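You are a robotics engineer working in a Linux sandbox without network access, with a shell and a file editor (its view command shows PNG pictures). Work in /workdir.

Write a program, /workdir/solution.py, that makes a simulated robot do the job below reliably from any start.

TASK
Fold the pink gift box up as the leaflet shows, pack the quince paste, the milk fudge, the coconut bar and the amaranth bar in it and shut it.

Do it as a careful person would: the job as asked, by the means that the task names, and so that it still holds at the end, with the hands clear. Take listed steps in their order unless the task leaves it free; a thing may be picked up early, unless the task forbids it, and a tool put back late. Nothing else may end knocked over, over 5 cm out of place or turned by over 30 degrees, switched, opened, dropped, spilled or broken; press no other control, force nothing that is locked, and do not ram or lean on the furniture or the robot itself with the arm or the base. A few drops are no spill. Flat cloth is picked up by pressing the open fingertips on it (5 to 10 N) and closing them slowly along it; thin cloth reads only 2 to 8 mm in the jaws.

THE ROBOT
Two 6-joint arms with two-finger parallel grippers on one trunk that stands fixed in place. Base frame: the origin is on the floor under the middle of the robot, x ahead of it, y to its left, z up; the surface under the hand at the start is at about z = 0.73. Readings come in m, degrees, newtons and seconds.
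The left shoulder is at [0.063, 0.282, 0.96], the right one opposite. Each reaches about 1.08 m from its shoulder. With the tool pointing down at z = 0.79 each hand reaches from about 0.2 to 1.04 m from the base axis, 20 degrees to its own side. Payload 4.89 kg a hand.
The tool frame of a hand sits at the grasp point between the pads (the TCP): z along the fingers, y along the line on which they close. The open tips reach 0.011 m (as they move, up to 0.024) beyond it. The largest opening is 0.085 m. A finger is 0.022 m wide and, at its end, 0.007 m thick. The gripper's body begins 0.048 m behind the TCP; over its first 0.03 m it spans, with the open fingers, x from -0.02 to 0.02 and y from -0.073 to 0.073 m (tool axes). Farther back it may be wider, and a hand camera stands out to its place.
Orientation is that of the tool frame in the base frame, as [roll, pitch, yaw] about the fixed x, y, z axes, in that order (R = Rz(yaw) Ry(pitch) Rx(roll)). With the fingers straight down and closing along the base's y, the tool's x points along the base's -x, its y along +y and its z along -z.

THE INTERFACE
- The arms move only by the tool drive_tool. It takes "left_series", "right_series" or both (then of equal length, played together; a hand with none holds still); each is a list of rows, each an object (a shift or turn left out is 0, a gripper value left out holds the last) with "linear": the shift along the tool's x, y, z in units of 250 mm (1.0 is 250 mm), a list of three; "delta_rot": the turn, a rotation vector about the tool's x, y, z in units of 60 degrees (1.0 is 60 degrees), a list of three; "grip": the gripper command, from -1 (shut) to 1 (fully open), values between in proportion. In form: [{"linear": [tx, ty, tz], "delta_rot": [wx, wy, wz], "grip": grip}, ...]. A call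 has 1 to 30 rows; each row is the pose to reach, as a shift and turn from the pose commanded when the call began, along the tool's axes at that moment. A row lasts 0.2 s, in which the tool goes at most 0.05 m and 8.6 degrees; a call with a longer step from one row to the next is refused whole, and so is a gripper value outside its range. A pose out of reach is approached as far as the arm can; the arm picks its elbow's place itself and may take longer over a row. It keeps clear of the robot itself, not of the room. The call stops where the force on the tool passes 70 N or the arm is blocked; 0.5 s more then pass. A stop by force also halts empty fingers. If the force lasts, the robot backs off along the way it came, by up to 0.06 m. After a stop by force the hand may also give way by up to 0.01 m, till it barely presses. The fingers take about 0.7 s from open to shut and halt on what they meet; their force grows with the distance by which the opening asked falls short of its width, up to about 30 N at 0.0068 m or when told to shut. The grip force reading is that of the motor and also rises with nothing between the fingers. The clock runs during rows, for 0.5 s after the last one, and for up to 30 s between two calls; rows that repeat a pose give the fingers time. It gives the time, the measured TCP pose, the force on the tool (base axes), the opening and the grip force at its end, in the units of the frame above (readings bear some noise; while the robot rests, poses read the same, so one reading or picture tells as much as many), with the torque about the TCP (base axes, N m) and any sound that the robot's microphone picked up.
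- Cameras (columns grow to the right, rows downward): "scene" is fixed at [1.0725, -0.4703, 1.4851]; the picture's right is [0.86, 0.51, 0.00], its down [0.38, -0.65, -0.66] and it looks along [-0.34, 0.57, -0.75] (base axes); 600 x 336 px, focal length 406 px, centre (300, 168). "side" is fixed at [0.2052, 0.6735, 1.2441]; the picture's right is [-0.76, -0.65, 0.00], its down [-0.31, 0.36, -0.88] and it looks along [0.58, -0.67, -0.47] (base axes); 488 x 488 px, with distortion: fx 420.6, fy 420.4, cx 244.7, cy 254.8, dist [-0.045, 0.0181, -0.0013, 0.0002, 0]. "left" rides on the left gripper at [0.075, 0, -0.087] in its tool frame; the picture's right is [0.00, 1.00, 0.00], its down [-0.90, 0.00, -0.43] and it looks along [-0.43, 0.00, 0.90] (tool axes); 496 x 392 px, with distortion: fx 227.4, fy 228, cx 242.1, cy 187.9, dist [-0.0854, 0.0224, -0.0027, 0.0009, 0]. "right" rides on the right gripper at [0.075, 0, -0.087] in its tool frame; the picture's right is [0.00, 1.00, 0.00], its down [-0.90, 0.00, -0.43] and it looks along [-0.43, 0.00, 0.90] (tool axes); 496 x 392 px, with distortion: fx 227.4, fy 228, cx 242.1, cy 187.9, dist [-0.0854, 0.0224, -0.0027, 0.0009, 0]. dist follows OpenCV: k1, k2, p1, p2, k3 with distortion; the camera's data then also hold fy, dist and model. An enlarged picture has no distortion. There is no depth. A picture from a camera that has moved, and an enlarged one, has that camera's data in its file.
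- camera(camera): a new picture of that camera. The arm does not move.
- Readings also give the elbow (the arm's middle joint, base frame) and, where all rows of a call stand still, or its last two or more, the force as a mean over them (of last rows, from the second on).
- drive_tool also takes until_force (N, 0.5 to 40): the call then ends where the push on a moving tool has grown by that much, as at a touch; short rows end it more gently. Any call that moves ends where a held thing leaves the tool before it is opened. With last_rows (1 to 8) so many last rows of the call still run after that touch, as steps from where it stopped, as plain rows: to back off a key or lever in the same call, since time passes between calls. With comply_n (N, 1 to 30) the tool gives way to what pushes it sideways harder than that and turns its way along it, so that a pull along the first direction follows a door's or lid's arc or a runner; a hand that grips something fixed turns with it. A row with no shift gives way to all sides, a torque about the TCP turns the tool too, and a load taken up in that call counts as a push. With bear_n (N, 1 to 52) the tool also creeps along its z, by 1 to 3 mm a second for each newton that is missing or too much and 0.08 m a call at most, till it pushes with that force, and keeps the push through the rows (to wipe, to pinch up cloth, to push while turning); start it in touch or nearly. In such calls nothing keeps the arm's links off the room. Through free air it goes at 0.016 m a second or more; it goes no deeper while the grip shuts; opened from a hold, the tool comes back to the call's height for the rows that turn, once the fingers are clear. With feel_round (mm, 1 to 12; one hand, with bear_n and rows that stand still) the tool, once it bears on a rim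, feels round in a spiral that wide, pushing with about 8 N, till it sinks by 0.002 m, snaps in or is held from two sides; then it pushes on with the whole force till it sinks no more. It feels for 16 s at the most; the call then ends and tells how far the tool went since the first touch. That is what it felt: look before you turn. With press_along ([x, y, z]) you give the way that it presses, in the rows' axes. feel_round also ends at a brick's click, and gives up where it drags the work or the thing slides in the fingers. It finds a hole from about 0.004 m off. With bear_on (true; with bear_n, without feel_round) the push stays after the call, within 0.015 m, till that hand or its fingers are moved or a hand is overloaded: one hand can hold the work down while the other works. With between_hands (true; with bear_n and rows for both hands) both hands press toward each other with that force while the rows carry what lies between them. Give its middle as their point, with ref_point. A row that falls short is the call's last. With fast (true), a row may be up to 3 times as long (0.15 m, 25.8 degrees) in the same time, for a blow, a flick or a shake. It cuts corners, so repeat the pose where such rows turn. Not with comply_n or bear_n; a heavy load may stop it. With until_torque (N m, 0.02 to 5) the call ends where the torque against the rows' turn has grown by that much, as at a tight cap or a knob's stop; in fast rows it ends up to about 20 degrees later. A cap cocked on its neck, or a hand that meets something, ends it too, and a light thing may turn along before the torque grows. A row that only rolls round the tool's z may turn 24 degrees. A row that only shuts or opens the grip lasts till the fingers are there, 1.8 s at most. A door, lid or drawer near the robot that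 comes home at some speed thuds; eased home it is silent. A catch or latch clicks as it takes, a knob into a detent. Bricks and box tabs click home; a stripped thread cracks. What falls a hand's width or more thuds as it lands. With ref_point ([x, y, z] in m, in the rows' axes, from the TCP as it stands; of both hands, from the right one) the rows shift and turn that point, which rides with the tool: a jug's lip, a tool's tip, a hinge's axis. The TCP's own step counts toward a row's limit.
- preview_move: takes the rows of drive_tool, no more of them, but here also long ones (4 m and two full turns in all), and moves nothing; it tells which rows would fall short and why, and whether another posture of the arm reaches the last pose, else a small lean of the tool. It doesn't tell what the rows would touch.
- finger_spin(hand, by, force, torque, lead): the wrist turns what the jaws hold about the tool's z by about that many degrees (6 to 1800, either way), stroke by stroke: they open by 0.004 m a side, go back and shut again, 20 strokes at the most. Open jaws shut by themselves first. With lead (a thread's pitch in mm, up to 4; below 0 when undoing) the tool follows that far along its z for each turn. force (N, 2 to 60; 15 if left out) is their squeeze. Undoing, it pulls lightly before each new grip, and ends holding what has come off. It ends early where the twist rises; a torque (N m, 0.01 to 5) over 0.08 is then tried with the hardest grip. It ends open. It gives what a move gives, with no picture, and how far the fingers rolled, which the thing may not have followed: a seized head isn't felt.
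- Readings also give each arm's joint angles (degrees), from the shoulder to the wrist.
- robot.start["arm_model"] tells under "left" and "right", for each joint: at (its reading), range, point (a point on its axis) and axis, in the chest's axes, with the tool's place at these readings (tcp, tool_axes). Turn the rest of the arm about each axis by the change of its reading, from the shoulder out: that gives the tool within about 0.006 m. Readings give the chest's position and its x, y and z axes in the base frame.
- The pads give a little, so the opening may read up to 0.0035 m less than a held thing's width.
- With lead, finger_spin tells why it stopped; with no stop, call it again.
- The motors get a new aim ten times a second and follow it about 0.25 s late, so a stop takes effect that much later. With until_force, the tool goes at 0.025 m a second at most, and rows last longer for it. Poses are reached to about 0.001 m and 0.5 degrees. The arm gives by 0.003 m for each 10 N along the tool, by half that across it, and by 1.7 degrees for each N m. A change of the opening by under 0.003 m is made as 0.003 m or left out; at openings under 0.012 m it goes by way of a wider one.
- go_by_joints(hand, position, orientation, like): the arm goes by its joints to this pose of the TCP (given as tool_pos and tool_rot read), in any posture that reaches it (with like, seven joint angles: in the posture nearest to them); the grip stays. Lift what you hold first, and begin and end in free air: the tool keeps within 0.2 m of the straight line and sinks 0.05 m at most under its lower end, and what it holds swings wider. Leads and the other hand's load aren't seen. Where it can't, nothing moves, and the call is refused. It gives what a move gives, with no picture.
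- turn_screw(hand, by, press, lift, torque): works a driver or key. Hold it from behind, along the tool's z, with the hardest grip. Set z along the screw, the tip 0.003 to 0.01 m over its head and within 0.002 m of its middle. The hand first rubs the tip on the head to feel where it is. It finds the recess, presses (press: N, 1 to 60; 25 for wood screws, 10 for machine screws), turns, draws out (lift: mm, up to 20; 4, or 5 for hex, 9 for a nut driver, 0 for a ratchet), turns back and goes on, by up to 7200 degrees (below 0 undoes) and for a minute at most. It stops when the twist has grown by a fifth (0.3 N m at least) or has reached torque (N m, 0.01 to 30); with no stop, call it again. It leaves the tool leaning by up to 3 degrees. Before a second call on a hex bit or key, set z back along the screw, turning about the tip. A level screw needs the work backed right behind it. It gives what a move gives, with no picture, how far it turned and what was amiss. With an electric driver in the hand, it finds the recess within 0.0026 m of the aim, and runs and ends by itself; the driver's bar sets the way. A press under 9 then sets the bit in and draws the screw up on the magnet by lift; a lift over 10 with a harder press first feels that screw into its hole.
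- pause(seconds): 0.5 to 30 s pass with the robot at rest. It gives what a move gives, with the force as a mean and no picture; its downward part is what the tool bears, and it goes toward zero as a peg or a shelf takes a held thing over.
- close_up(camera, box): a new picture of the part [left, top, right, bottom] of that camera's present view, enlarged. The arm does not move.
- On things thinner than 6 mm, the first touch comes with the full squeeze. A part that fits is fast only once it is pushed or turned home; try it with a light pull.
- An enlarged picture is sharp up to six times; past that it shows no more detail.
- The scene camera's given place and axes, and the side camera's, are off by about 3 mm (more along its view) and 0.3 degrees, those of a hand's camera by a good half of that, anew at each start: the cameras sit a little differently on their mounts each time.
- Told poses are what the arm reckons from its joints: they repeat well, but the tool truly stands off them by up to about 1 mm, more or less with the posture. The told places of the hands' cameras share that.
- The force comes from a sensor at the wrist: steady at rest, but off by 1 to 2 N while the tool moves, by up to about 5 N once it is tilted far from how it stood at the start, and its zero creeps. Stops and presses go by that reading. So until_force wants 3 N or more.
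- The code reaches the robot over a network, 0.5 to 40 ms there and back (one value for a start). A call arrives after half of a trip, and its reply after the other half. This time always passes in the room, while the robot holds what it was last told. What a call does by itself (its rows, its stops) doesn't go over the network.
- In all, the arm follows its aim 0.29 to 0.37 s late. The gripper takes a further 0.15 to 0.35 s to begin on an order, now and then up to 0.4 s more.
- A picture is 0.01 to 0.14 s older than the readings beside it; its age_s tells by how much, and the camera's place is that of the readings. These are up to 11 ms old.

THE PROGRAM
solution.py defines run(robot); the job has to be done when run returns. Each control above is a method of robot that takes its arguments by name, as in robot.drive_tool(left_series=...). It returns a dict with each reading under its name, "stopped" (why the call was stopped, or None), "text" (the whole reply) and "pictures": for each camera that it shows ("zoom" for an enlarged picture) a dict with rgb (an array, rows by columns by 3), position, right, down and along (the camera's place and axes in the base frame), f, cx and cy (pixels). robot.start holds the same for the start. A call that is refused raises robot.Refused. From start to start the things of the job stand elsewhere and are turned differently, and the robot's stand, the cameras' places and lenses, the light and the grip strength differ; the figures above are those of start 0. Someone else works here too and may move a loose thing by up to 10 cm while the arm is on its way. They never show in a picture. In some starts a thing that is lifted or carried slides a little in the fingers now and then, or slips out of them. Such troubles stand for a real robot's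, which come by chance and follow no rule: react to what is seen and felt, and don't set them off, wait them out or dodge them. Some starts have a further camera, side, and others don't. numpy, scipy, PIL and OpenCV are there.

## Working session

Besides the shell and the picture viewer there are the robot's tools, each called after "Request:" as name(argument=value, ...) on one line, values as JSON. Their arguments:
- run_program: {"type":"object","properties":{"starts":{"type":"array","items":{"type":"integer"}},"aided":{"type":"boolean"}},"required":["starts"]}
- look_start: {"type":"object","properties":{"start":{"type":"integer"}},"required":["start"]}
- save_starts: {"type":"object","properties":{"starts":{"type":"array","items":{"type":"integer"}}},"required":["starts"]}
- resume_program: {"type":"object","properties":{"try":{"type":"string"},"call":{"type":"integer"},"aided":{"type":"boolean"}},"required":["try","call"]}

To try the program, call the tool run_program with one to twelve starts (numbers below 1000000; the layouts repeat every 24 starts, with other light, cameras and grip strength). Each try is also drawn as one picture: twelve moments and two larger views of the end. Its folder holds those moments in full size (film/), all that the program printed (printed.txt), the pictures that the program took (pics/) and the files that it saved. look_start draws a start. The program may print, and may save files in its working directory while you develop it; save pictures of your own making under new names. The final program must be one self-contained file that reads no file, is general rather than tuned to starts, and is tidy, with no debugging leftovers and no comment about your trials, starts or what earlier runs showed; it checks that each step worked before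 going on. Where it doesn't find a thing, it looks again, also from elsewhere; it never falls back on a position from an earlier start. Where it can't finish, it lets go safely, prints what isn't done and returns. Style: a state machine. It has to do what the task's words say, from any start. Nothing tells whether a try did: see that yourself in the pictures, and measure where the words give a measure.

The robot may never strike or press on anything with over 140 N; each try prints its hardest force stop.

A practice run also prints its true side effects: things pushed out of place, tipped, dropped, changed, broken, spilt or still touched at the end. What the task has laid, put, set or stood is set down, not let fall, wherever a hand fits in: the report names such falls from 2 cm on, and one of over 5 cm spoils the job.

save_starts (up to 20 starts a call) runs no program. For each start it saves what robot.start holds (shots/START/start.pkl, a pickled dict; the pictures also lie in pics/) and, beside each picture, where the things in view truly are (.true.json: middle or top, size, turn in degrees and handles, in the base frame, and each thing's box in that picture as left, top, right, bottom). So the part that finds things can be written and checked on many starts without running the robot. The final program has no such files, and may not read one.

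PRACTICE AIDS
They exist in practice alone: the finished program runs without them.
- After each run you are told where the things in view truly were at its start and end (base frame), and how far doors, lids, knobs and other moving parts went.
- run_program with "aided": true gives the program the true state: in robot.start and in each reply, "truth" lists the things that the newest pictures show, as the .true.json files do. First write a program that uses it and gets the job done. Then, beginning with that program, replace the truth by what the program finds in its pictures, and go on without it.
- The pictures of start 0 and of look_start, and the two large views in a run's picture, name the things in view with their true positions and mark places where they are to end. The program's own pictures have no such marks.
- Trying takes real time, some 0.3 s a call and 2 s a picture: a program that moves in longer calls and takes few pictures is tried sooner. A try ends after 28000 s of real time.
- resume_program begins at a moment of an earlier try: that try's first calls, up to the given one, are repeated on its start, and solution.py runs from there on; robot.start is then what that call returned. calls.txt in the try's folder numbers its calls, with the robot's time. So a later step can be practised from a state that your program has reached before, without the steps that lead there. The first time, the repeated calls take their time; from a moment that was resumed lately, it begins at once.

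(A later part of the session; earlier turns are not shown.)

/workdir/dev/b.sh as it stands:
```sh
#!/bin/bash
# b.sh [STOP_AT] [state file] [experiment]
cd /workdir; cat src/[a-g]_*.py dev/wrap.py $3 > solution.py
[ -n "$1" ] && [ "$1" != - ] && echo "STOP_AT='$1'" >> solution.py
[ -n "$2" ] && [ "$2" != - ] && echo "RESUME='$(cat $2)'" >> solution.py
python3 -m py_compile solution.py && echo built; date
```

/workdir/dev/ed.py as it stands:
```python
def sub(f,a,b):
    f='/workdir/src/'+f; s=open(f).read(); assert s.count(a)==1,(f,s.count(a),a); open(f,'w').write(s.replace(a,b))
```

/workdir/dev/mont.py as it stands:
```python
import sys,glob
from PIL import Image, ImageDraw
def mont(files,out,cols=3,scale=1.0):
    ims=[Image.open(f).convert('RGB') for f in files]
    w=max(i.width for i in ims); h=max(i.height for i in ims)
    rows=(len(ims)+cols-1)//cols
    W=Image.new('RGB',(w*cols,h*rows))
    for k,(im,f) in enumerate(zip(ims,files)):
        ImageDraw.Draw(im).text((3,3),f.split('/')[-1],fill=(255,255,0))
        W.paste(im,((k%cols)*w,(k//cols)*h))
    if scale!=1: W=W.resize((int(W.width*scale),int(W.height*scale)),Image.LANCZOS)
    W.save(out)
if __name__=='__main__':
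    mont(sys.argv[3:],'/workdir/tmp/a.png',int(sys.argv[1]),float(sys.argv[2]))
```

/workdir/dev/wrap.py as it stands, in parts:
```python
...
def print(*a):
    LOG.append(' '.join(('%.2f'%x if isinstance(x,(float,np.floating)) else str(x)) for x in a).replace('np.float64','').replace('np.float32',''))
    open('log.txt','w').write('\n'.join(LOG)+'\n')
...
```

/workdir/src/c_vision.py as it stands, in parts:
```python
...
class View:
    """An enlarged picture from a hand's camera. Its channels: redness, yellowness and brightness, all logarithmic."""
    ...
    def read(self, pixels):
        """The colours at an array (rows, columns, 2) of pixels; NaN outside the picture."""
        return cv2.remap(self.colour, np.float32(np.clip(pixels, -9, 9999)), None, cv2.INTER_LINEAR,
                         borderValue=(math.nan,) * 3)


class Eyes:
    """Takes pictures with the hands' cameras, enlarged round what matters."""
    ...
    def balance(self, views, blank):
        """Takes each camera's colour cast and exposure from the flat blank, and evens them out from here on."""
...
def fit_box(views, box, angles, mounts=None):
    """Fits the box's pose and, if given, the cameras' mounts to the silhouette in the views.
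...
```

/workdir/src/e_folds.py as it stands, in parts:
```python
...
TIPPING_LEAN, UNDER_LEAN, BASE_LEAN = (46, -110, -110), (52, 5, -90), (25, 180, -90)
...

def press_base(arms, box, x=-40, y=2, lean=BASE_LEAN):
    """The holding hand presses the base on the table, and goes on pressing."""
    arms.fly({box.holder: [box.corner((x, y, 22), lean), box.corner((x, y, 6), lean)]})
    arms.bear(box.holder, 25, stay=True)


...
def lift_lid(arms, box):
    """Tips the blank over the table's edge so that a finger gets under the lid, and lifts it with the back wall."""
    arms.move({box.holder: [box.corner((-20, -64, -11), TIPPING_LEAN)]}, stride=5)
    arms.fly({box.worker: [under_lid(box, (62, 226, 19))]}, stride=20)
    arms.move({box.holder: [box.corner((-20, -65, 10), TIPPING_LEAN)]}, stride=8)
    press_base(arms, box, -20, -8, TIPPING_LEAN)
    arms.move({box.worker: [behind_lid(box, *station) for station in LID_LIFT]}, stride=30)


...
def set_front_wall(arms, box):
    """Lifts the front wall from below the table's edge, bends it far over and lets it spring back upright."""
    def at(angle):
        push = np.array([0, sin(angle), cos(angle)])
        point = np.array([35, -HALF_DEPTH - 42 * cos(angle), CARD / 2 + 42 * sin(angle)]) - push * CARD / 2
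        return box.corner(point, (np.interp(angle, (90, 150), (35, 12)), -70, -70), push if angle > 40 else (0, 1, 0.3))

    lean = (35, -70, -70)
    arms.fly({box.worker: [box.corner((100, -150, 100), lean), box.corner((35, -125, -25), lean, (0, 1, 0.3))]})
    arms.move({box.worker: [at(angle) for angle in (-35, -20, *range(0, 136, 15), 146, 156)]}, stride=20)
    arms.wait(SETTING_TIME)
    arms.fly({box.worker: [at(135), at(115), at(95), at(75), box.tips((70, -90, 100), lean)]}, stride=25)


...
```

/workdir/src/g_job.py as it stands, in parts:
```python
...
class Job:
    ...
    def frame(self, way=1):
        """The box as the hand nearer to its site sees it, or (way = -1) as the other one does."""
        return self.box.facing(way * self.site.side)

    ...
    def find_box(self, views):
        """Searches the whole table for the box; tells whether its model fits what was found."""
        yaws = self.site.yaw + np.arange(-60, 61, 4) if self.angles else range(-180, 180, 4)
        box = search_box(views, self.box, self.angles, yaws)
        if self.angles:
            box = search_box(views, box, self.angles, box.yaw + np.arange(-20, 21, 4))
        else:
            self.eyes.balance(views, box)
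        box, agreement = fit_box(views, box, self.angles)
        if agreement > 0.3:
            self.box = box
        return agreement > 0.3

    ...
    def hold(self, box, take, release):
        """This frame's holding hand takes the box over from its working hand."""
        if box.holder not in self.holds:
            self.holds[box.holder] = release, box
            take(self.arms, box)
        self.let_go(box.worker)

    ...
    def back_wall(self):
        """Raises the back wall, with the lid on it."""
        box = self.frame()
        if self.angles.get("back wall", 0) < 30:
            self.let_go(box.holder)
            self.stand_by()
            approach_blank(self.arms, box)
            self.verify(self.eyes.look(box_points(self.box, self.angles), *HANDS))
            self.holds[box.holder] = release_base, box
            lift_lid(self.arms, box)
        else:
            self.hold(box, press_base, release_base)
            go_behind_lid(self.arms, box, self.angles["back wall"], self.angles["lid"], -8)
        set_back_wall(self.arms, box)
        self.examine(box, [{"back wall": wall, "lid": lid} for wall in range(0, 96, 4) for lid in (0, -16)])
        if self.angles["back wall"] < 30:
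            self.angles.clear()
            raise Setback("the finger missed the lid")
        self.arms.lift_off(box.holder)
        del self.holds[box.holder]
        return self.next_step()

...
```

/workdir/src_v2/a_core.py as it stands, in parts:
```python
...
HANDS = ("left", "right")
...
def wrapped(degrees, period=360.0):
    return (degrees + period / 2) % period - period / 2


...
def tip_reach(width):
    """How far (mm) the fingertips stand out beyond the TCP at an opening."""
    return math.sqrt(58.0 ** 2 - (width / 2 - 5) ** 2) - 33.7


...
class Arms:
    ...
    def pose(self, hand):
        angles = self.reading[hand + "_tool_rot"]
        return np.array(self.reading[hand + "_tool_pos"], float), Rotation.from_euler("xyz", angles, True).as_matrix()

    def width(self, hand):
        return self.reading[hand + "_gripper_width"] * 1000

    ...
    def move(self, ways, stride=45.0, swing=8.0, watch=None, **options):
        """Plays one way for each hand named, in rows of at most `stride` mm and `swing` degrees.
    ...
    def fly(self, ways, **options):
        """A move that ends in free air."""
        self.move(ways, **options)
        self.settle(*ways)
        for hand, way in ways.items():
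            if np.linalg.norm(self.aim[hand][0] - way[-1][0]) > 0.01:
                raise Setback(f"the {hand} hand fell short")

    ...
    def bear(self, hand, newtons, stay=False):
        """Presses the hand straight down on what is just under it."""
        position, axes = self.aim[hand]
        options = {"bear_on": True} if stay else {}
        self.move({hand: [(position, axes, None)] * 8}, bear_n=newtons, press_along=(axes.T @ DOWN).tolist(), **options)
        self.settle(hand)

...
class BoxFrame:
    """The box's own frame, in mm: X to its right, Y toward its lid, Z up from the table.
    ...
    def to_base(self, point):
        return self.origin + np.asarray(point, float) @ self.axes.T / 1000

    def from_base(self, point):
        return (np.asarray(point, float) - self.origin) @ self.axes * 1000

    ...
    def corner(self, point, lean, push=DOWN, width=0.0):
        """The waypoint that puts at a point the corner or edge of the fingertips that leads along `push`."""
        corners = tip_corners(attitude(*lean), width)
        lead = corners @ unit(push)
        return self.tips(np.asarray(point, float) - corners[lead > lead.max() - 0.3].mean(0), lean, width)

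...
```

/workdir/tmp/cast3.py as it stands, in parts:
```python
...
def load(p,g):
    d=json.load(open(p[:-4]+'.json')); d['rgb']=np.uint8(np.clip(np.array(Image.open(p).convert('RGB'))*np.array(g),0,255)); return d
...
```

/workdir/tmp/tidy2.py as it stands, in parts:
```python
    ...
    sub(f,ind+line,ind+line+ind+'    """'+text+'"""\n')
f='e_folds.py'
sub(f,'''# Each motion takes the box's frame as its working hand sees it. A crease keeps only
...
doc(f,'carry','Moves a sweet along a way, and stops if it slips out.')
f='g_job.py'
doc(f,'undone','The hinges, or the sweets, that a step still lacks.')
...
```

```bash
cd /workdir; python3 dev/mont.py 2 1.3 runs/087_start51/pics/182_side.png runs/087_start51/pics/183_scene.png runs/087_start51/pics/186_side.png runs/087_start51/pics/187_scene.png; grep -n -B6 -A6 -i "force" runs/081_start51/log.txt | cut -c1-330 | head -50; cat runs/081_start51/printed.txt | cut -c1-400
```

```text
11-#69 SURVEY 102s 565,3,-95.5 e(-1,-0,-0)
12-#74 DRAG 121s 565,3,-95.5 e(-1,-0,-0)
13-#84 SURVEY 135s 547,1,-91.2 e(-1,-0,0)
14-#97 DRAG 152s 547,1,-91.2 e(-1,-0,0)
15-#107 SURVEY 166s 544,0,-90.2 e(-1,-1,0)
16-#120 BACK_WALL 205s 544,0,-90.2 e(-1,-2,0) bw=84/83 l=-16/-17
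17:   ! 142 front_wall/set_front_wall row 15 (left hand): the force on the tool passed its limit at 70 N (the readings are from after the stop) r:z0.779 w0.0 F28.4
18-#138 FRONT_WALL 216s 544,0,-90.2 e(-1,-2,0)
19:FRONT_WALL: stopped in row 15 (left hand): the force on the tool passed its limit at 70 N (the readings are from after the stop); the commanded pose is now the measured one
20-#142 RECOVER 224s 544,0,-90.2 e(-1,-2,0)
21-#146 SURVEY 228s 544,0,-90.2 e(-1,0,0)
22-#151 SURVEY 242s 545,1,-89.5 e(-0,-1,-0)
23-#161 FRONT_WALL 264s 545,1,-89.5 e(-0,0,1) fw=90/86
24-   pinch_front_wall w=1.9 F=30.2
25-#170 EARS 304s 545,1,-89.5 e(1,0,1) bw=76/77 lfe=93/94 lbe=90/88
```

View /workdir/tmp/a.png

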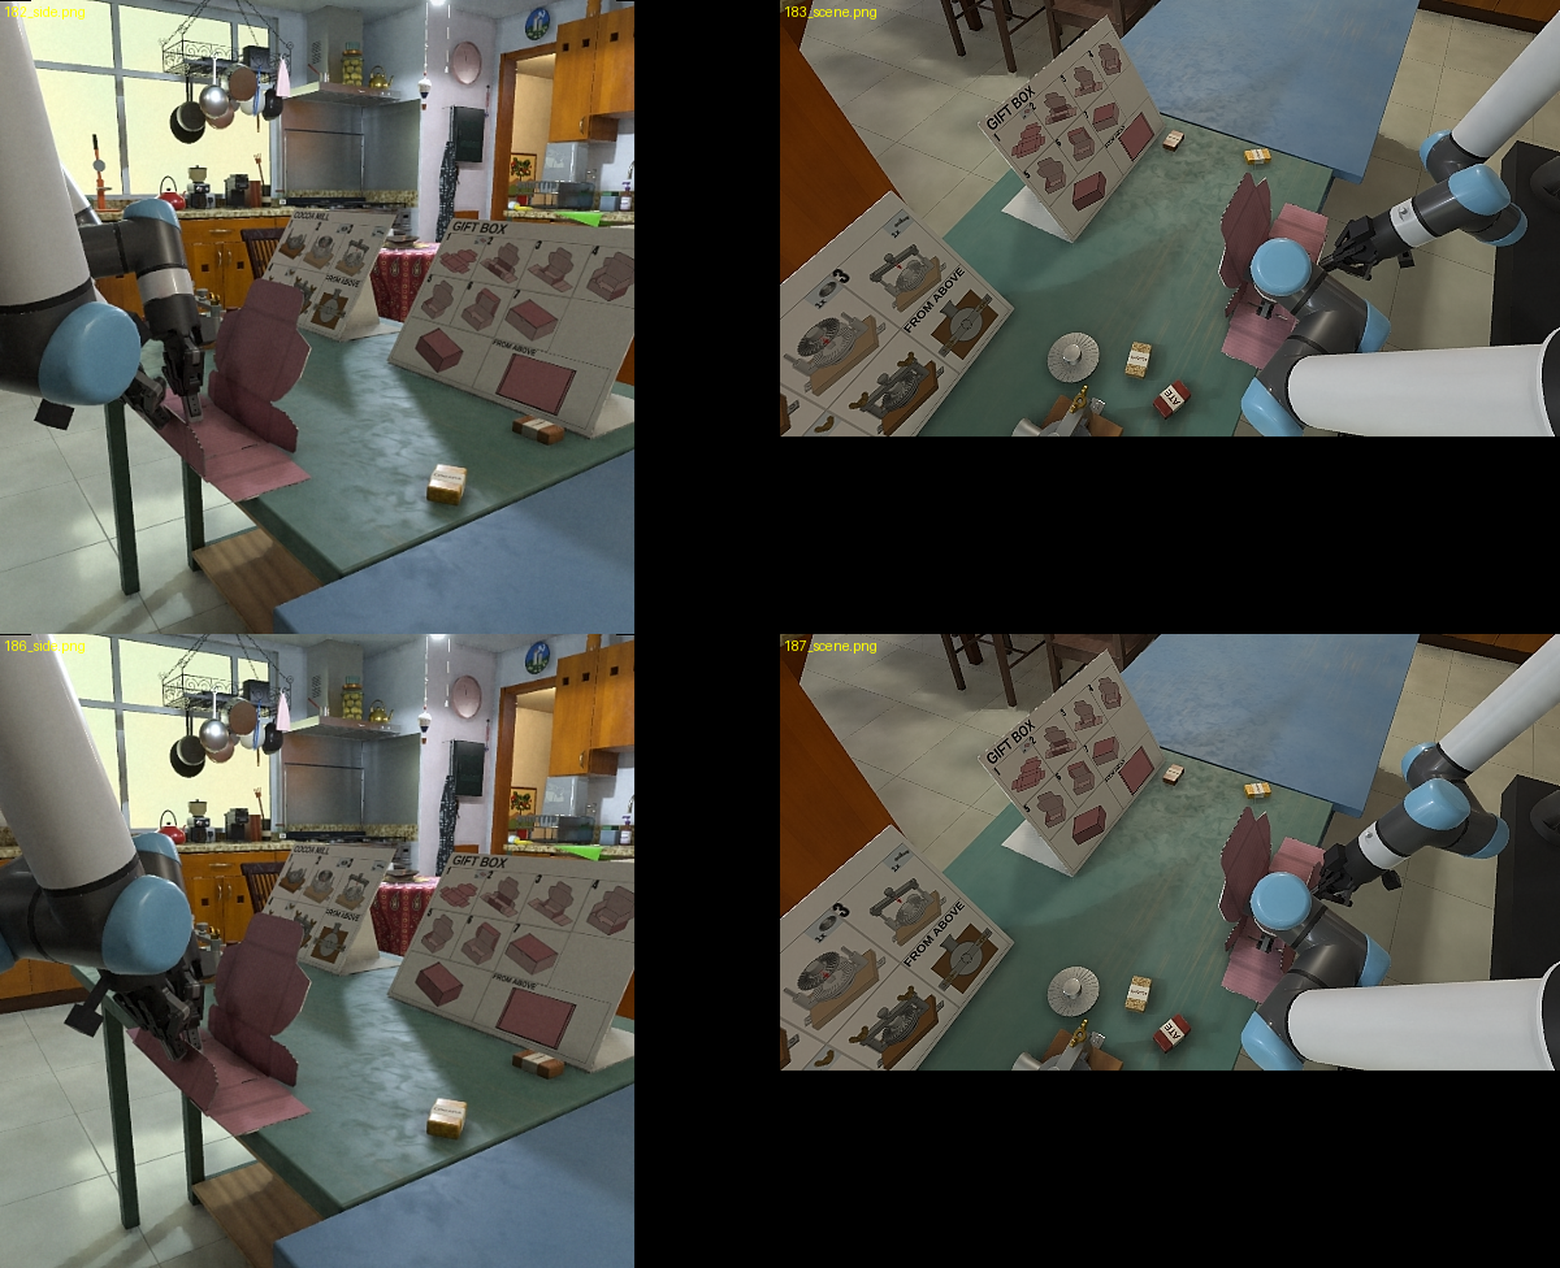

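```bash
cd /workdir; ls runs/081_start51 | head -30; sed -n 136,146p runs/081_start51/calls.txt | cut -c1-200; cat dev/wrap.py | cut -c1-240; cat > dev/x83.py <<'E'
def experiment(job,spy):
    a=job.arms; box=job.frame(); move=a.move
    def show(tag):
        o=[tag]
        for h in (box.holder,box.worker):
            p,R=a.pose(h); o+=[h[0],box.from_base(p+R[:,2]*tip_reach(a.width(h))/1000).round(1),(box.axes.T@np.array(a.reading[h+'_ft_force'])).round(0)]
        print(*o)
    job.hold(box,press_base,release_base); show('held')
    try: set_front_wall(a,box)
    except Setback as e:
        print(a.reading['text']); spy.r.camera(camera='side'); spy.r.camera(camera='scene'); spy.r.camera(camera='left'); spy.r.camera(camera='right')
    show('end')
E
dev/b.sh - runs/081_start51/state_138.b64 dev/x83.py
```

```text
calls.txt
film
film.png
log.txt
looks.json
pics
printed.txt
solution.py
state_107.b64
state_120.b64
state_138.b64
state_142.b64
state_146.b64
state_15.b64
state_151.b64
state_161.b64
state_170.b64
state_186.b64
state_2.b64
state_202.b64
state_210.b64
state_227.b64
state_248.b64
state_255.b64
state_278.b64
state_29.b64
state_301.b64
state_31.b64
state_324.b64
state_351.b64
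136 203.2 s pause
137 203.2 s close_up
138 204.7 s drive_tool
139 207.2 s drive_tool
140 209.6 s drive_tool
141 212.5 s drive_tool
142 216.1 s drive_tool
143 218.8 s drive_tool
144 220.2 s drive_tool
145 221.7 s drive_tool
146 223.6 s drive_tool


# ---------------------------------------------------------------- development only
import json, pickle, base64, zlib, traceback, time as _time
np.set_printoptions(suppress=True,linewidth=250,precision=2)
LOG=[]; REC=[]
def print(*a):
    LOG.append(' '.join(('%.2f'%x if isinstance(x,(float,np.floating)) else str(x)) for x in a).replace('np.float64','').replace('np.float32',''))
    open('log.txt','w').write('\n'.join(LOG)+'\n')
def tangles(tr):
    o=[]
    for t in tr:
        if t['name']=='pink gift box': o.insert(0,f"box {t['centre'][0]*1000:.0f},{t['centre'][1]*1000:.0f},{t['yaw']:.0f}"+(f" t{t['tilt']}" if t['tilt'] else ''))
        elif 'now' in t and t['name'].startswith('pink') and abs(t['now'])>0.9: o.append(''.join(w[0] for w in t['name'][14:].split())+'=%.0f'%t['now'])
    return ' '.join(sorted(o))
class Spy:
    def __init__(s,r,start): s.Refused=r.Refused; s.r=r; s.start=start; s.n=0; s.T={}; s.t=0; s.truth=[]; s.pic=0
    def __getattr__(s,name):
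        def call(**k):
            s.n+=1; r=getattr(s.r,name)(**k); s.t=r.get('time',s.t)
            if r.get('pictures'):
                s.truth=r.get('truth',[]); s.pic=s.n
                for t in s.truth: s.T[t['name']]=t
            extra=[l for l in r['text'].split('\n') if l.strip() and not l.startswith(('left_','right_','chest','time','stopped','stops so')) and 'joints allow' not in l] if name=='drive_tool' else []
            if r.get('stopped') or extra:
                fr=[f.name for f in traceback.extract_stack() if f.name not in('move','fly','grip','call','run','work','<module>','wrapper') and f.filename==traceback.extract_stack()[-1].filename]
                print(f'   ! {s.n}','/'.join(fr[-2:]),(r.get('stopped') or '').replace('; the commanded pose is now the measured one','').replace('stopped in ',''),*extra,*([f"{h[0]}:z{r[h+'_tool_pos'][2]:.3f} w{r[h+'_gripper_width']*1000:.
            return r
        return call
def pose_of(b): return None if b is None else ([float(v) for v in b.origin],float(b.yaw),int(b.side))
def dump(job):
    d={}
    for k,v in job.__dict__.items():
        if k in('arms','eyes','grid') or callable(v): continue
        if k=='load': v=None
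        if isinstance(v,BoxFrame): v=('BF',pose_of(v))
        elif isinstance(v,Table): v=('TB',{a:b for a,b in v.__dict__.items() if a!='grid'})
        elif k=='sweets': v=('SW',{n:(w.origin,w.yaw,w.score,w.tint) for n,w in v.items()})
        elif isinstance(v,State): v=('ST',v.name)
        elif k=='packed': v=('SW',{n:(w.origin,w.yaw,w.score,w.tint) for n,w in v.items()})
        elif k=='holds': v=('HO',{h:(f.__name__,pose_of(b)) for h,(f,b) in v.items()})
        elif k=='visits': v=('VI',{a.name:b for a,b in v.items()})
        d[k]=v
    d['_mounts']=job.eyes.mounts; d['_aim']=job.arms.aim; d['_gains']=job.eyes.gains
    return d
def restore(job,d):
    for h in HANDS: job.eyes.mounts[h][:]=d['_mounts'][h]
    job.arms.aim=d['_aim']; job.eyes.gains.update(d.get('_gains',{}))
    for k,v in d.items():
        if k[0]=='_': continue
        if isinstance(v,tuple) and v and isinstance(v[0],str):
            if v[0]=='BF': v=BoxFrame(*v[1])
            elif v[0]=='TB': t=Table.__new__(Table); t.__dict__.update(v[1]); t.grid=job.grid; v=t
            elif v[0]=='SW': v={n:Sweet(*w) for n,w in v[1].items()}
            elif v[0]=='HO': v={h:(globals()[f],BoxFrame(*b)) for h,(f,b) in v[1].items()}
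            elif v[0]=='VI': v=Counter({State[a]:b for a,b in v[1].items()})
        setattr(job,k,v)
def run(robot):
    start=dict(robot.start); R=globals().get('RESUME'); state=State.SURVEY
    if R: R=pickle.loads(zlib.decompress(base64.b64decode(R))); start['arm_model']=R['_model']
    spy=Spy(robot,start); spy.n=R['_n'] if R else 0
    job=Job(spy)
    if R: restore(job,R); state=State[R['_state']]
    glance=job.eyes.glance
    def logged_look(points,*hands):
        views=[]
        for h in hands:
            views+=glance(points,h)
            REC.append(dict(n=spy.n,hand=h,by=['/'.join(f.name for f in traceback.extract_stack()[-6:-1]),''],truth=spy.truth,box=pose_of(job.box),angles=dict(job.angles),mount=job.eyes.mounts[h].tolist(),
              sweets={n:pose_of(w) for n,w in job.sweets.items()},packed={n:pose_of(w) for n,w in job.packed.items()},arms={g:[np.array(v).tolist() for v in job.arms.pose(g)]+[job.arms.width(g)] for g in HANDS},position=views[-1].position.t
        json.dump(REC,open('looks.json','w'),default=float)
        return views
    job.eyes.glance=logged_look
    pick=job.pick_up
    def logged_pick(name,grip):
        g=None
        try: g=pick(name,grip); return g
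        finally:
            t=spy.T.get(name); print(f'   pick {spy.n}',name[:3],grip.hand[0],int(grip.span),grip.tilt,f'w={job.arms.width(grip.hand):.1f} F={job.arms.squeeze(grip.hand)}',t and (t['centre'],t['yaw']),g and t and g.from_base(t['centre'])[:2
    job.pick_up=logged_pick
    hold=job.hold
    def logged_hold(box,take,release):
        new=box.holder not in job.holds
        hold(box,take,release)
        if new and 'pinch' in take.__name__: print(f'   {take.__name__} w={job.arms.width(box.holder):.1f} F={job.arms.squeeze(box.holder)}')
    job.hold=logged_hold
    STOP=globals().get('STOP_AT')
    for st in State:
        if st.name.lower() not in vars(Job): continue
        def wrapper(st=st,f=getattr(job,st.name.lower())):
            if st.name==STOP: raise KeyboardInterrupt
            d=dump(job); d.update(_n=spy.n,_state=st.name,_model=start['arm_model']); open(f'state_{spy.n}.b64','wb').write(base64.b64encode(zlib.compress(pickle.dumps(d))))
            n0,A0,P0=spy.n,dict(job.angles),set(job.packed); r=None
            try: r=f(); return r
            finally:
                t=spy.T.get('pink gift box'); e=t and job.box.from_base(t['centre'])
                ch={k:v for k,v in job.angles.items() if A0.get(k)!=v}
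                def ta(k):
                    t=[t for t in spy.truth if t['name'][14:].replace('lid wing','wing').replace('tuck flap','flap')==k]; return '%.0f'%t[0]['now'] if t else '?'
                o=[f'#{n0} {st.name} {spy.t:.0f}s {job.box.origin[0]*1000:.0f},{job.box.origin[1]*1000:.0f},{job.box.yaw:.1f}',(f"e({e[0]:.0f},{e[1]:.0f},{wrapped(t['yaw']-job.box.yaw):.0f})" if t else '')]
                o+=[''.join(w[0] for w in k.split())+f'={v:.0f}/{ta(k)}' for k,v in ch.items()]
                if st is State.SURVEY and job.site and n0<3: o+=['site',(job.site.origin[:2]*1000).round(),job.site.side,' '.join(f"{n[:3]}{w.score:.2f}"+(f"e{np.linalg.norm(w.origin[:2]-spy.T[n]['centre'][:2])*1000:.0f}" if n in spy.T else
                for n in set(job.packed)-P0: w=job.packed[n]; o+=[n[:3],job.box.from_base(w.origin)[:2].round(),round(wrapped(w.yaw-job.box.yaw,180)),n in spy.T and (job.box.from_base(spy.T[n]['centre']).round(),spy.T[n]['tilt'])]
                print(*o)
        setattr(job,st.name.lower(),wrapper)
    try: experiment(job,spy) if 'experiment' in globals() else job.work(state)
    except KeyboardInterrupt: print('stopped on purpose')
    except Exception: print(traceback.format_exc()[-600:])
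    print(f'[{spy.t:.0f}s #{spy.n}] end')
built
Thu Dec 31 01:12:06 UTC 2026
```

Request:
resume_program(try="081_start51", call=138, aided=true)

```text
start 51: the program ran to its end; ended at 224 s after 8 calls; force stops 0; side effects: sweets box is still touched; picture: runs/088_start51/film.png
truly, at the start (base frame, m): pink gift box middle [0.699, -0.019, 0.731], turned -123.0 degrees; quince paste middle [0.63, 0.257, 0.739], turned -114.0 degrees; pink gift box inside top [0.702, -0.021, 0.732], turned -123.0 degrees; milk fudge middle [0.847, -0.208, 0.741], turned 121.0 degrees; coconut bar middle [0.697, -0.297, 0.739], turned -145.0 degrees; amaranth bar middle [0.713, 0.277, 0.739], turned -76.0 degrees; brass wing nut middle [0.74, 0.397, 0.83], turned -90.0 degrees; pink gift box right inner wall middle [0.607, -0.16, 0.731], turned to -0.0 degrees (shut 90.0, open 0.0); pink gift box left front ear middle [0.692, 0.113, 0.731], turned to -0.0 degrees (shut 90.0, open 0.0); pink gift box right wall top middle [0.623, -0.137, 0.731], turned to -0.0 degrees (shut 90.0, open 0.0); pink gift box right back ear middle [0.706, -0.151, 0.731], turned to 0.0 degrees (shut 90.0, open 0.0); mill bridge middle [0.74, 0.461, 0.819], turned -90.0 degrees; pink gift box right outer wall middle [0.638, -0.113, 0.731], turned to 0.0 degrees (shut 90.0, open 0.0); pink gift box right lid wing middle [0.78, -0.187, 0.731], turned to 0.0 degrees (shut 90.0, open 0.0); pink gift box front wall middle [0.633, 0.024, 0.731], turned to 0.0 degrees (shut 90.0, open 0.0); pink gift box left wall top middle [0.776, 0.098, 0.731], turned to -0.0 degrees (shut 90.0, open 0.0)
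truly, at the end (base frame, m): pink gift box middle [0.543, 0.001, 0.731], turned -90.0 degrees; quince paste middle [0.632, 0.31, 0.739], turned -113.0 degrees; pink gift box inside top [0.547, 0.001, 0.732], turned -90.0 degrees; milk fudge middle [0.905, -0.258, 0.739], turned 90.0 degrees; coconut bar middle [0.697, -0.297, 0.739], turned -145.0 degrees; amaranth bar middle [0.713, 0.277, 0.739], turned -76.0 degrees; pink gift box back wall middle [0.6, 0.001, 0.757], turned to 82.8 degrees (shut 90.0, open 0.0); pink gift box left outer wall middle [0.543, 0.113, 0.731], turned to 0.0 degrees (shut 90.0, open 0.0); pink gift box front wall middle [0.488, 0.001, 0.757], turned to 87.1 degrees (shut 90.0, open 0.0); pink gift box left back ear middle [0.605, 0.107, 0.755], turned to -12.4 degrees (shut 90.0, open 0.0); pink gift box left front ear middle [0.483, 0.107, 0.755], turned to -12.1 degrees (shut 90.0, open 0.0); pink gift box left wall top middle [0.543, 0.141, 0.731], turned to -0.1 degrees (shut 90.0, open 0.0); pink gift box right front ear middle [0.484, -0.105, 0.755], turned to -12.1 degrees (shut 90.0, open 0.0); pink gift box lid middle [0.624, 0.001, 0.831], turned to -16.6 degrees (shut 90.0, open 0.0); pink gift box left lid wing middle [0.625, 0.098, 0.832], turned to 0.0 degrees (shut 90.0, open 0.0); pink gift box left inner wall middle [0.543, 0.169, 0.731], turned to 0.1 degrees (shut 90.0, open 0.0)
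truly, parts that move: pink gift box right inner wall turns from 90 (shut) to 0 (open) degrees: -0 at the start, -0 to -0 on the way, -0 at the end; pink gift box left front ear turns from 90 (shut) to 0 (open) degrees: -0 at the start, -27.7 to -0 on the way, -12.1 at the end; pink gift box right wall top turns from 90 (shut) to 0 (open) degrees: -0 at the start, -0.1 to -0 on the way, -0.1 at the end; pink gift box right back ear turns from 90 (shut) to 0 (open) degrees: 0 at the start, 0 to 0 on the way, 0 at the end; pink gift box right outer wall turns from 90 (shut) to 0 (open) degrees: 0 at the start, 0 to 0.1 on the way, 0.1 at the end; pink gift box right lid wing turns from 90 (shut) to 0 (open) degrees: 0 at the start, 0 to 0 on the way, 0 at the end; pink gift box front wall turns from 90 (shut) to 0 (open) degrees: 0 at the start, 0 to 149.7 on the way, 87.1 at the end; pink gift box left wall top turns from 90 (shut) to 0 (open) degrees: -0 at the start, -0.1 to -0 on the way, -0.1 at the end
```

```bash
cd /workdir; cat runs/088_start51/log.txt | cut -c1-200; python3 - <<'E'
import sys; sys.path.insert(0,'dev')
from ed import sub
sub('e_folds.py','''def press_base(arms, box, x=-40, y=2, lean=BASE_LEAN):
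    """The holding hand presses the base on the table, and goes on pressing."""
    arms.fly({box.holder: [box.corner((x, y, 22), lean), box.corner((x, y, 6), lean)]})
    arms.bear(box.holder, 25, stay=True)
''','''def press_base(arms, box, x=-40, y=8, lean=BASE_LEAN):
    """The holding hand presses the base on the table, and goes on pressing."""
    arms.fly({box.holder: [box.corner((x, y, 22), lean), box.corner((x, y, 6), lean)]})
    arms.bear(box.holder, 25, stay=True)


def press_base_from_front(arms, box):
    press_base(arms, box, -20, -8, TIPPING_LEAN)
''')
sub('e_folds.py','''    press_base(arms, box, -20, -8, TIPPING_LEAN)
    arms.move({box.worker: [behind''','''    press_base_from_front(arms, box)
    arms.move({box.worker: [behind''')
sub('g_job.py','''            self.hold(box, press_base, release_base)
            go_behind''','''            self.hold(box, press_base_from_front, release_base)
            go_behind''')
E
dev/b.sh - runs/081_start51/state_138.b64 dev/x83.py
```

```text
held l [-34.5   1.6   2. ] [-2. -6. 25.] r [190.    9.4 179.2] [1. 0. 1.]
end l [-34.5   2.3   2.1] [-2. -3. 24.] r [ 70.3 -90.  100.3] [ 1. -1.  1.]
[224s #146] end
built
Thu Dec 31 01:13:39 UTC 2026
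```

Request:
resume_program(try="081_start51", call=138, aided=true)

```text
start 51: the program ran to its end; ended at 224 s after 8 calls; force stops 0; side effects: sweets box is still touched; picture: runs/089_start51/film.png
truly, at the start (base frame, m): pink gift box middle [0.699, -0.019, 0.731], turned -123.0 degrees; quince paste middle [0.63, 0.257, 0.739], turned -114.0 degrees; pink gift box inside top [0.702, -0.021, 0.732], turned -123.0 degrees; milk fudge middle [0.847, -0.208, 0.741], turned 121.0 degrees; coconut bar middle [0.697, -0.297, 0.739], turned -145.0 degrees; amaranth bar middle [0.713, 0.277, 0.739], turned -76.0 degrees; brass wing nut middle [0.74, 0.397, 0.83], turned -90.0 degrees; pink gift box right inner wall middle [0.607, -0.16, 0.731], turned to -0.0 degrees (shut 90.0, open 0.0); pink gift box left front ear middle [0.692, 0.113, 0.731], turned to -0.0 degrees (shut 90.0, open 0.0); pink gift box right wall top middle [0.623, -0.137, 0.731], turned to -0.0 degrees (shut 90.0, open 0.0); pink gift box right back ear middle [0.706, -0.151, 0.731], turned to 0.0 degrees (shut 90.0, open 0.0); mill bridge middle [0.74, 0.461, 0.819], turned -90.0 degrees; pink gift box right outer wall middle [0.638, -0.113, 0.731], turned to 0.0 degrees (shut 90.0, open 0.0); pink gift box right lid wing middle [0.78, -0.187, 0.731], turned to 0.0 degrees (shut 90.0, open 0.0); pink gift box front wall middle [0.633, 0.024, 0.731], turned to 0.0 degrees (shut 90.0, open 0.0); pink gift box left wall top middle [0.776, 0.098, 0.731], turned to -0.0 degrees (shut 90.0, open 0.0)
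truly, at the end (base frame, m): pink gift box middle [0.543, 0.001, 0.731], turned -90.0 degrees; quince paste middle [0.632, 0.31, 0.739], turned -113.0 degrees; pink gift box inside top [0.547, 0.001, 0.732], turned -90.0 degrees; milk fudge middle [0.905, -0.258, 0.739], turned 90.0 degrees; coconut bar middle [0.697, -0.297, 0.739], turned -145.0 degrees; amaranth bar middle [0.713, 0.277, 0.739], turned -76.0 degrees; pink gift box back wall middle [0.6, 0.001, 0.757], turned to 82.6 degrees (shut 90.0, open 0.0); pink gift box left outer wall middle [0.543, 0.113, 0.731], turned to 0.0 degrees (shut 90.0, open 0.0); pink gift box front wall middle [0.489, 0.001, 0.757], turned to 88.4 degrees (shut 90.0, open 0.0); pink gift box left back ear middle [0.605, 0.107, 0.755], turned to -12.4 degrees (shut 90.0, open 0.0); pink gift box left front ear middle [0.482, 0.106, 0.755], turned to -17.1 degrees (shut 90.0, open 0.0); pink gift box left wall top middle [0.543, 0.141, 0.731], turned to -0.1 degrees (shut 90.0, open 0.0); pink gift box right front ear middle [0.483, -0.105, 0.755], turned to -17.1 degrees (shut 90.0, open 0.0); pink gift box lid middle [0.625, 0.001, 0.83], turned to -16.6 degrees (shut 90.0, open 0.0); pink gift box left lid wing middle [0.625, 0.098, 0.832], turned to 0.0 degrees (shut 90.0, open 0.0); pink gift box left inner wall middle [0.543, 0.169, 0.731], turned to 0.1 degrees (shut 90.0, open 0.0)
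truly, parts that move: pink gift box right inner wall turns from 90 (shut) to 0 (open) degrees: -0 at the start, -0 to -0 on the way, -0 at the end; pink gift box left front ear turns from 90 (shut) to 0 (open) degrees: -0 at the start, -38.8 to -0 on the way, -17.1 at the end; pink gift box right wall top turns from 90 (shut) to 0 (open) degrees: -0 at the start, -0.1 to -0 on the way, -0.1 at the end; pink gift box right back ear turns from 90 (shut) to 0 (open) degrees: 0 at the start, 0 to 0 on the way, 0 at the end; pink gift box right outer wall turns from 90 (shut) to 0 (open) degrees: 0 at the start, 0 to 0.1 on the way, 0.1 at the end; pink gift box right lid wing turns from 90 (shut) to 0 (open) degrees: 0 at the start, 0 to 0 on the way, 0 at the end; pink gift box front wall turns from 90 (shut) to 0 (open) degrees: 0 at the start, 0 to 152.5 on the way, 88.4 at the end; pink gift box left wall top turns from 90 (shut) to 0 (open) degrees: -0 at the start, -0.1 to -0 on the way, -0.1 at the end
```

```bash
cd /workdir; python3 - <<'E'
import sys; sys.path.insert(0,'dev')
from ed import sub
sub('e_folds.py','*range(0, 136, 15), 146, 156)','*range(0, 136, 15), 146, 154)')
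E
cat tmp/cast3.py | cut -c1-220; ls tmp | head -80; ls -d runs/081_start*/looks.json | wc -l; python3 -c "
import json
L=json.load(open('runs/081_start51/looks.json')); print(len(L)); print(L[0].keys()); print([ (l['n'],l['by'][0][-50:]) for l in L[:12]])"
```

```text
import sys,glob,json,os,numpy as np,cv2,types
from PIL import Image
from multiprocessing import Pool
src=''.join(open(f).read() for f in sorted(glob.glob('src/[a-g]_*.py'))); exec(src)
np.set_printoptions(suppress=True,precision=2,linewidth=200)
def load(p,g):
    d=json.load(open(p[:-4]+'.json')); d['rgb']=np.uint8(np.clip(np.array(Image.open(p).convert('RGB'))*np.array(g),0,255)); return d
CASTS={'none':((1,1,1),(1,1,1)),'blue':((.7,1,1.25),(.7,1,1.25)),'warm':((1.25,1,.7),(1.25,1,.7)),'green/mag':((.85,1.15,.85),(1.15,.85,1.15)),'dark':((.5,.5,.5),(1.4,1.4,1.4))}
def one(a):
    s,d,c=a; cv2.setNumThreads(1)
    L=json.load(open(d+'/looks.json')); z=sorted(glob.glob(d+'/pics/*zoom.png'))
    T={t['name']:t for l in L[:2] for t in l['truth']}; t=T.get('pink gift box')
    views=[View(h,load(z[k],CASTS[c][k])) for k,h in enumerate(HANDS)]
    job=Job.__new__(Job); job.angles={}; job.box=BoxFrame((.75,0,.73),0); job.eyes=Eyes.__new__(Eyes); job.eyes.gains={}; job.grid=Grid(*AREA,.002); job.packed={}
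    ok=job.find_box(views); e=np.linalg.norm(job.box.from_base(t['centre'])[:2]) if t else 0; ag=fit_box(views,job.box,{})[1]
    if not ok: return c,s,ok,e,ag,9,0,0
    job.table=Table(views,job.grid,job.box); job.find_sweets(views)
    es=max([np.linalg.norm(w.origin[:2]-T[n]['centre'][:2])*1000 for n,w in job.sweets.items() if n in T]+[0])
    return c,s,ok,e,ag,es,len(job.sweets),min(w.score for w in job.sweets.values())
seen={}
for d in sorted(glob.glob('runs/*_start*')):
    if os.path.exists(d+'/looks.json') and os.path.exists(d+'/state_2.b64'): seen[int(d.split('start')[1])]=d
if __name__=='__main__':
  with Pool(os.cpu_count()) as p:
    for c in CASTS:
        r=p.map(one,[(s,d,c) for s,d in sorted(seen.items())]); R=np.array([x[1:] for x in r],float)
        print(c,len(R),'maxerr',R[:,2].max().round(1),'min agree',R[:,3].min().round(2),'minscore',R[:,6].min().round(2),'bad',[x for x in R if not x[1] or x[2]>6 or x[4]>9 or x[5]<4],flush=True)
a.png
b.png
cast.npy
cast.py
cast2.py
cast3.py
d1.py
d2.py
d3.py
d4.py
d5.py
d6.py
d7.py
fl.py
full.py
geo.py
keep.py
o.py
scenes0.png
scenes1.png
tidy.py
tidy2.py
12
79
dict_keys(['n', 'hand', 'by', 'truth', 'box', 'angles', 'mount', 'sweets', 'packed', 'arms', 'position'])
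[(5, 'work/wrapper/survey/views_from_above/look'), (7, 'work/wrapper/survey/views_from_above/look'), (10, 'work/wrapper/survey/inspect_blank/look'), (11, 'work/wrapper/survey/inspect_blank/look'), (14, 'work/wrapper/survey/inspect_blank/look'), (15, 'work/wrapper/survey/inspect_blank/look'), (20, 'park/logged_pick/pick_up/sight_sweet/look'), (23, 'park/logged_pick/pick_up/sight_sweet/look'), (26, 'park/logged_pick/pick_up/sight_sweet/look'), (29, 'park/logged_pick/pick_up/sight_sweet/look'), (34, 'work/wrapper/survey/views_from_above/look'), (36, 'work/wrapper/survey/views_from_above/look')]
```

```bash
cd /workdir; cat > tmp/agree.py <<'E'
import sys,glob,json,os,numpy as np,cv2
from PIL import Image
from multiprocessing import Pool
src=''.join(open(f).read() for f in sorted(glob.glob('src/[a-g]_*.py'))); exec(src)
np.set_printoptions(suppress=True,precision=2,linewidth=200)
def load(p):
    d=json.load(open(p[:-4]+'.json')); d['rgb']=np.array(Image.open(p).convert('RGB')); return d
def one(a):
    s,d=a; cv2.setNumThreads(1); rng=np.random.default_rng(s)
    L=json.load(open(d+'/looks.json')); z=sorted(glob.glob(d+'/pics/*zoom.png'))
    T={t['name']:t for l in L[:2] for t in l['truth']}; t=T.get('pink gift box')
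    if not t: return None
    true=BoxFrame((*t['centre'][:2],.73),t['yaw'])
    mounts={h:np.zeros(6) for h in HANDS}
    views=[View(h,load(z[k]),mounts[h]) for k,h in enumerate(HANDS)]
    e=Eyes.__new__(Eyes); e.gains={}; e.balance(views,true)
    guess=BoxFrame(true.to_base((*rng.normal(0,3,2),0)),true.yaw+rng.normal(0,1.5))
    fakes=[BoxFrame(true.to_base((0,90,0)),true.yaw+180),BoxFrame(true.to_base((0,0,0)),true.yaw+180),BoxFrame(true.to_base((0,30,0)),true.yaw),BoxFrame(true.to_base((0,53,0)),true.yaw+90)]
    o=[s]
    for m in (None,mounts):
        b,ag=fit_box(views,guess,{},m); o+=[ag,np.linalg.norm(b.from_base(t['centre'])[:2])]
        fs=[fit_box(views,f,{},m) for f in fakes]
        o+=[max(a for b,a in fs if np.linalg.norm(b.from_base(t['centre'])[:2])>8 or abs(wrapped(b.yaw-true.yaw))>5)]
    return o
seen={}
for d in sorted(glob.glob('runs/*_start*')):
    if os.path.exists(d+'/looks.json') and os.path.exists(d+'/state_2.b64'): seen[int(d.split('start')[1])]=d
if __name__=='__main__':
  with Pool(2) as p:
    R=np.array([r for r in p.map(one,sorted(seen.items())) if r],float)
    print(len(R)); print(R[np.argsort(R[:,1])[:6]]); print(R[np.argsort(R[:,4])[:6]]); print('max',R.max(0)); print('med',np.median(R,0))
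E
time python3 tmp/agree.py
```

```text
53
[[23.    0.3   2.93  0.26  0.78  0.67  0.56]
 [52.    0.43  3.07  0.24  0.74  2.84  0.5 ]
 [39.    0.43  2.34  0.25  0.8   0.64  0.47]
 [ 1.    0.44  4.14  0.27  0.88  2.59  0.46]
 [ 8.    0.45  1.76  0.29  0.92  0.19  0.52]
 [20.    0.46  3.43  0.27  0.92  1.49  0.56]]
[[19.    0.54  3.38  0.31  0.64  3.65  0.43]
 [52.    0.43  3.07  0.24  0.74  2.84  0.5 ]
 [23.    0.3   2.93  0.26  0.78  0.67  0.56]
 [39.    0.43  2.34  0.25  0.8   0.64  0.47]
 [22.    0.48  2.26  0.25  0.86  1.55  0.48]
 [21.    0.78  1.91  0.42  0.87  3.73  0.46]]
max [58.    0.92  4.83  0.51  0.98  4.14  0.58]
med [32.    0.59  1.72  0.34  0.94  1.55  0.52]
real	1m38.172s
user	3m5.857s
sys	0m0.490s
```

```bash
cd /workdir; python3 - <<'E'
import sys; sys.path.insert(0,'dev')
from ed import sub
sub('g_job.py','''        box, agreement = fit_box(views, box, self.angles)
        if agreement > 0.3:''','''        box, agreement = fit_box(views, box, self.angles, mounts=None if self.site else self.eyes.mounts)
        if agreement > 0.3:''')
E
dev/b.sh
```

```text
built
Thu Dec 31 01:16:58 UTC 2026
```

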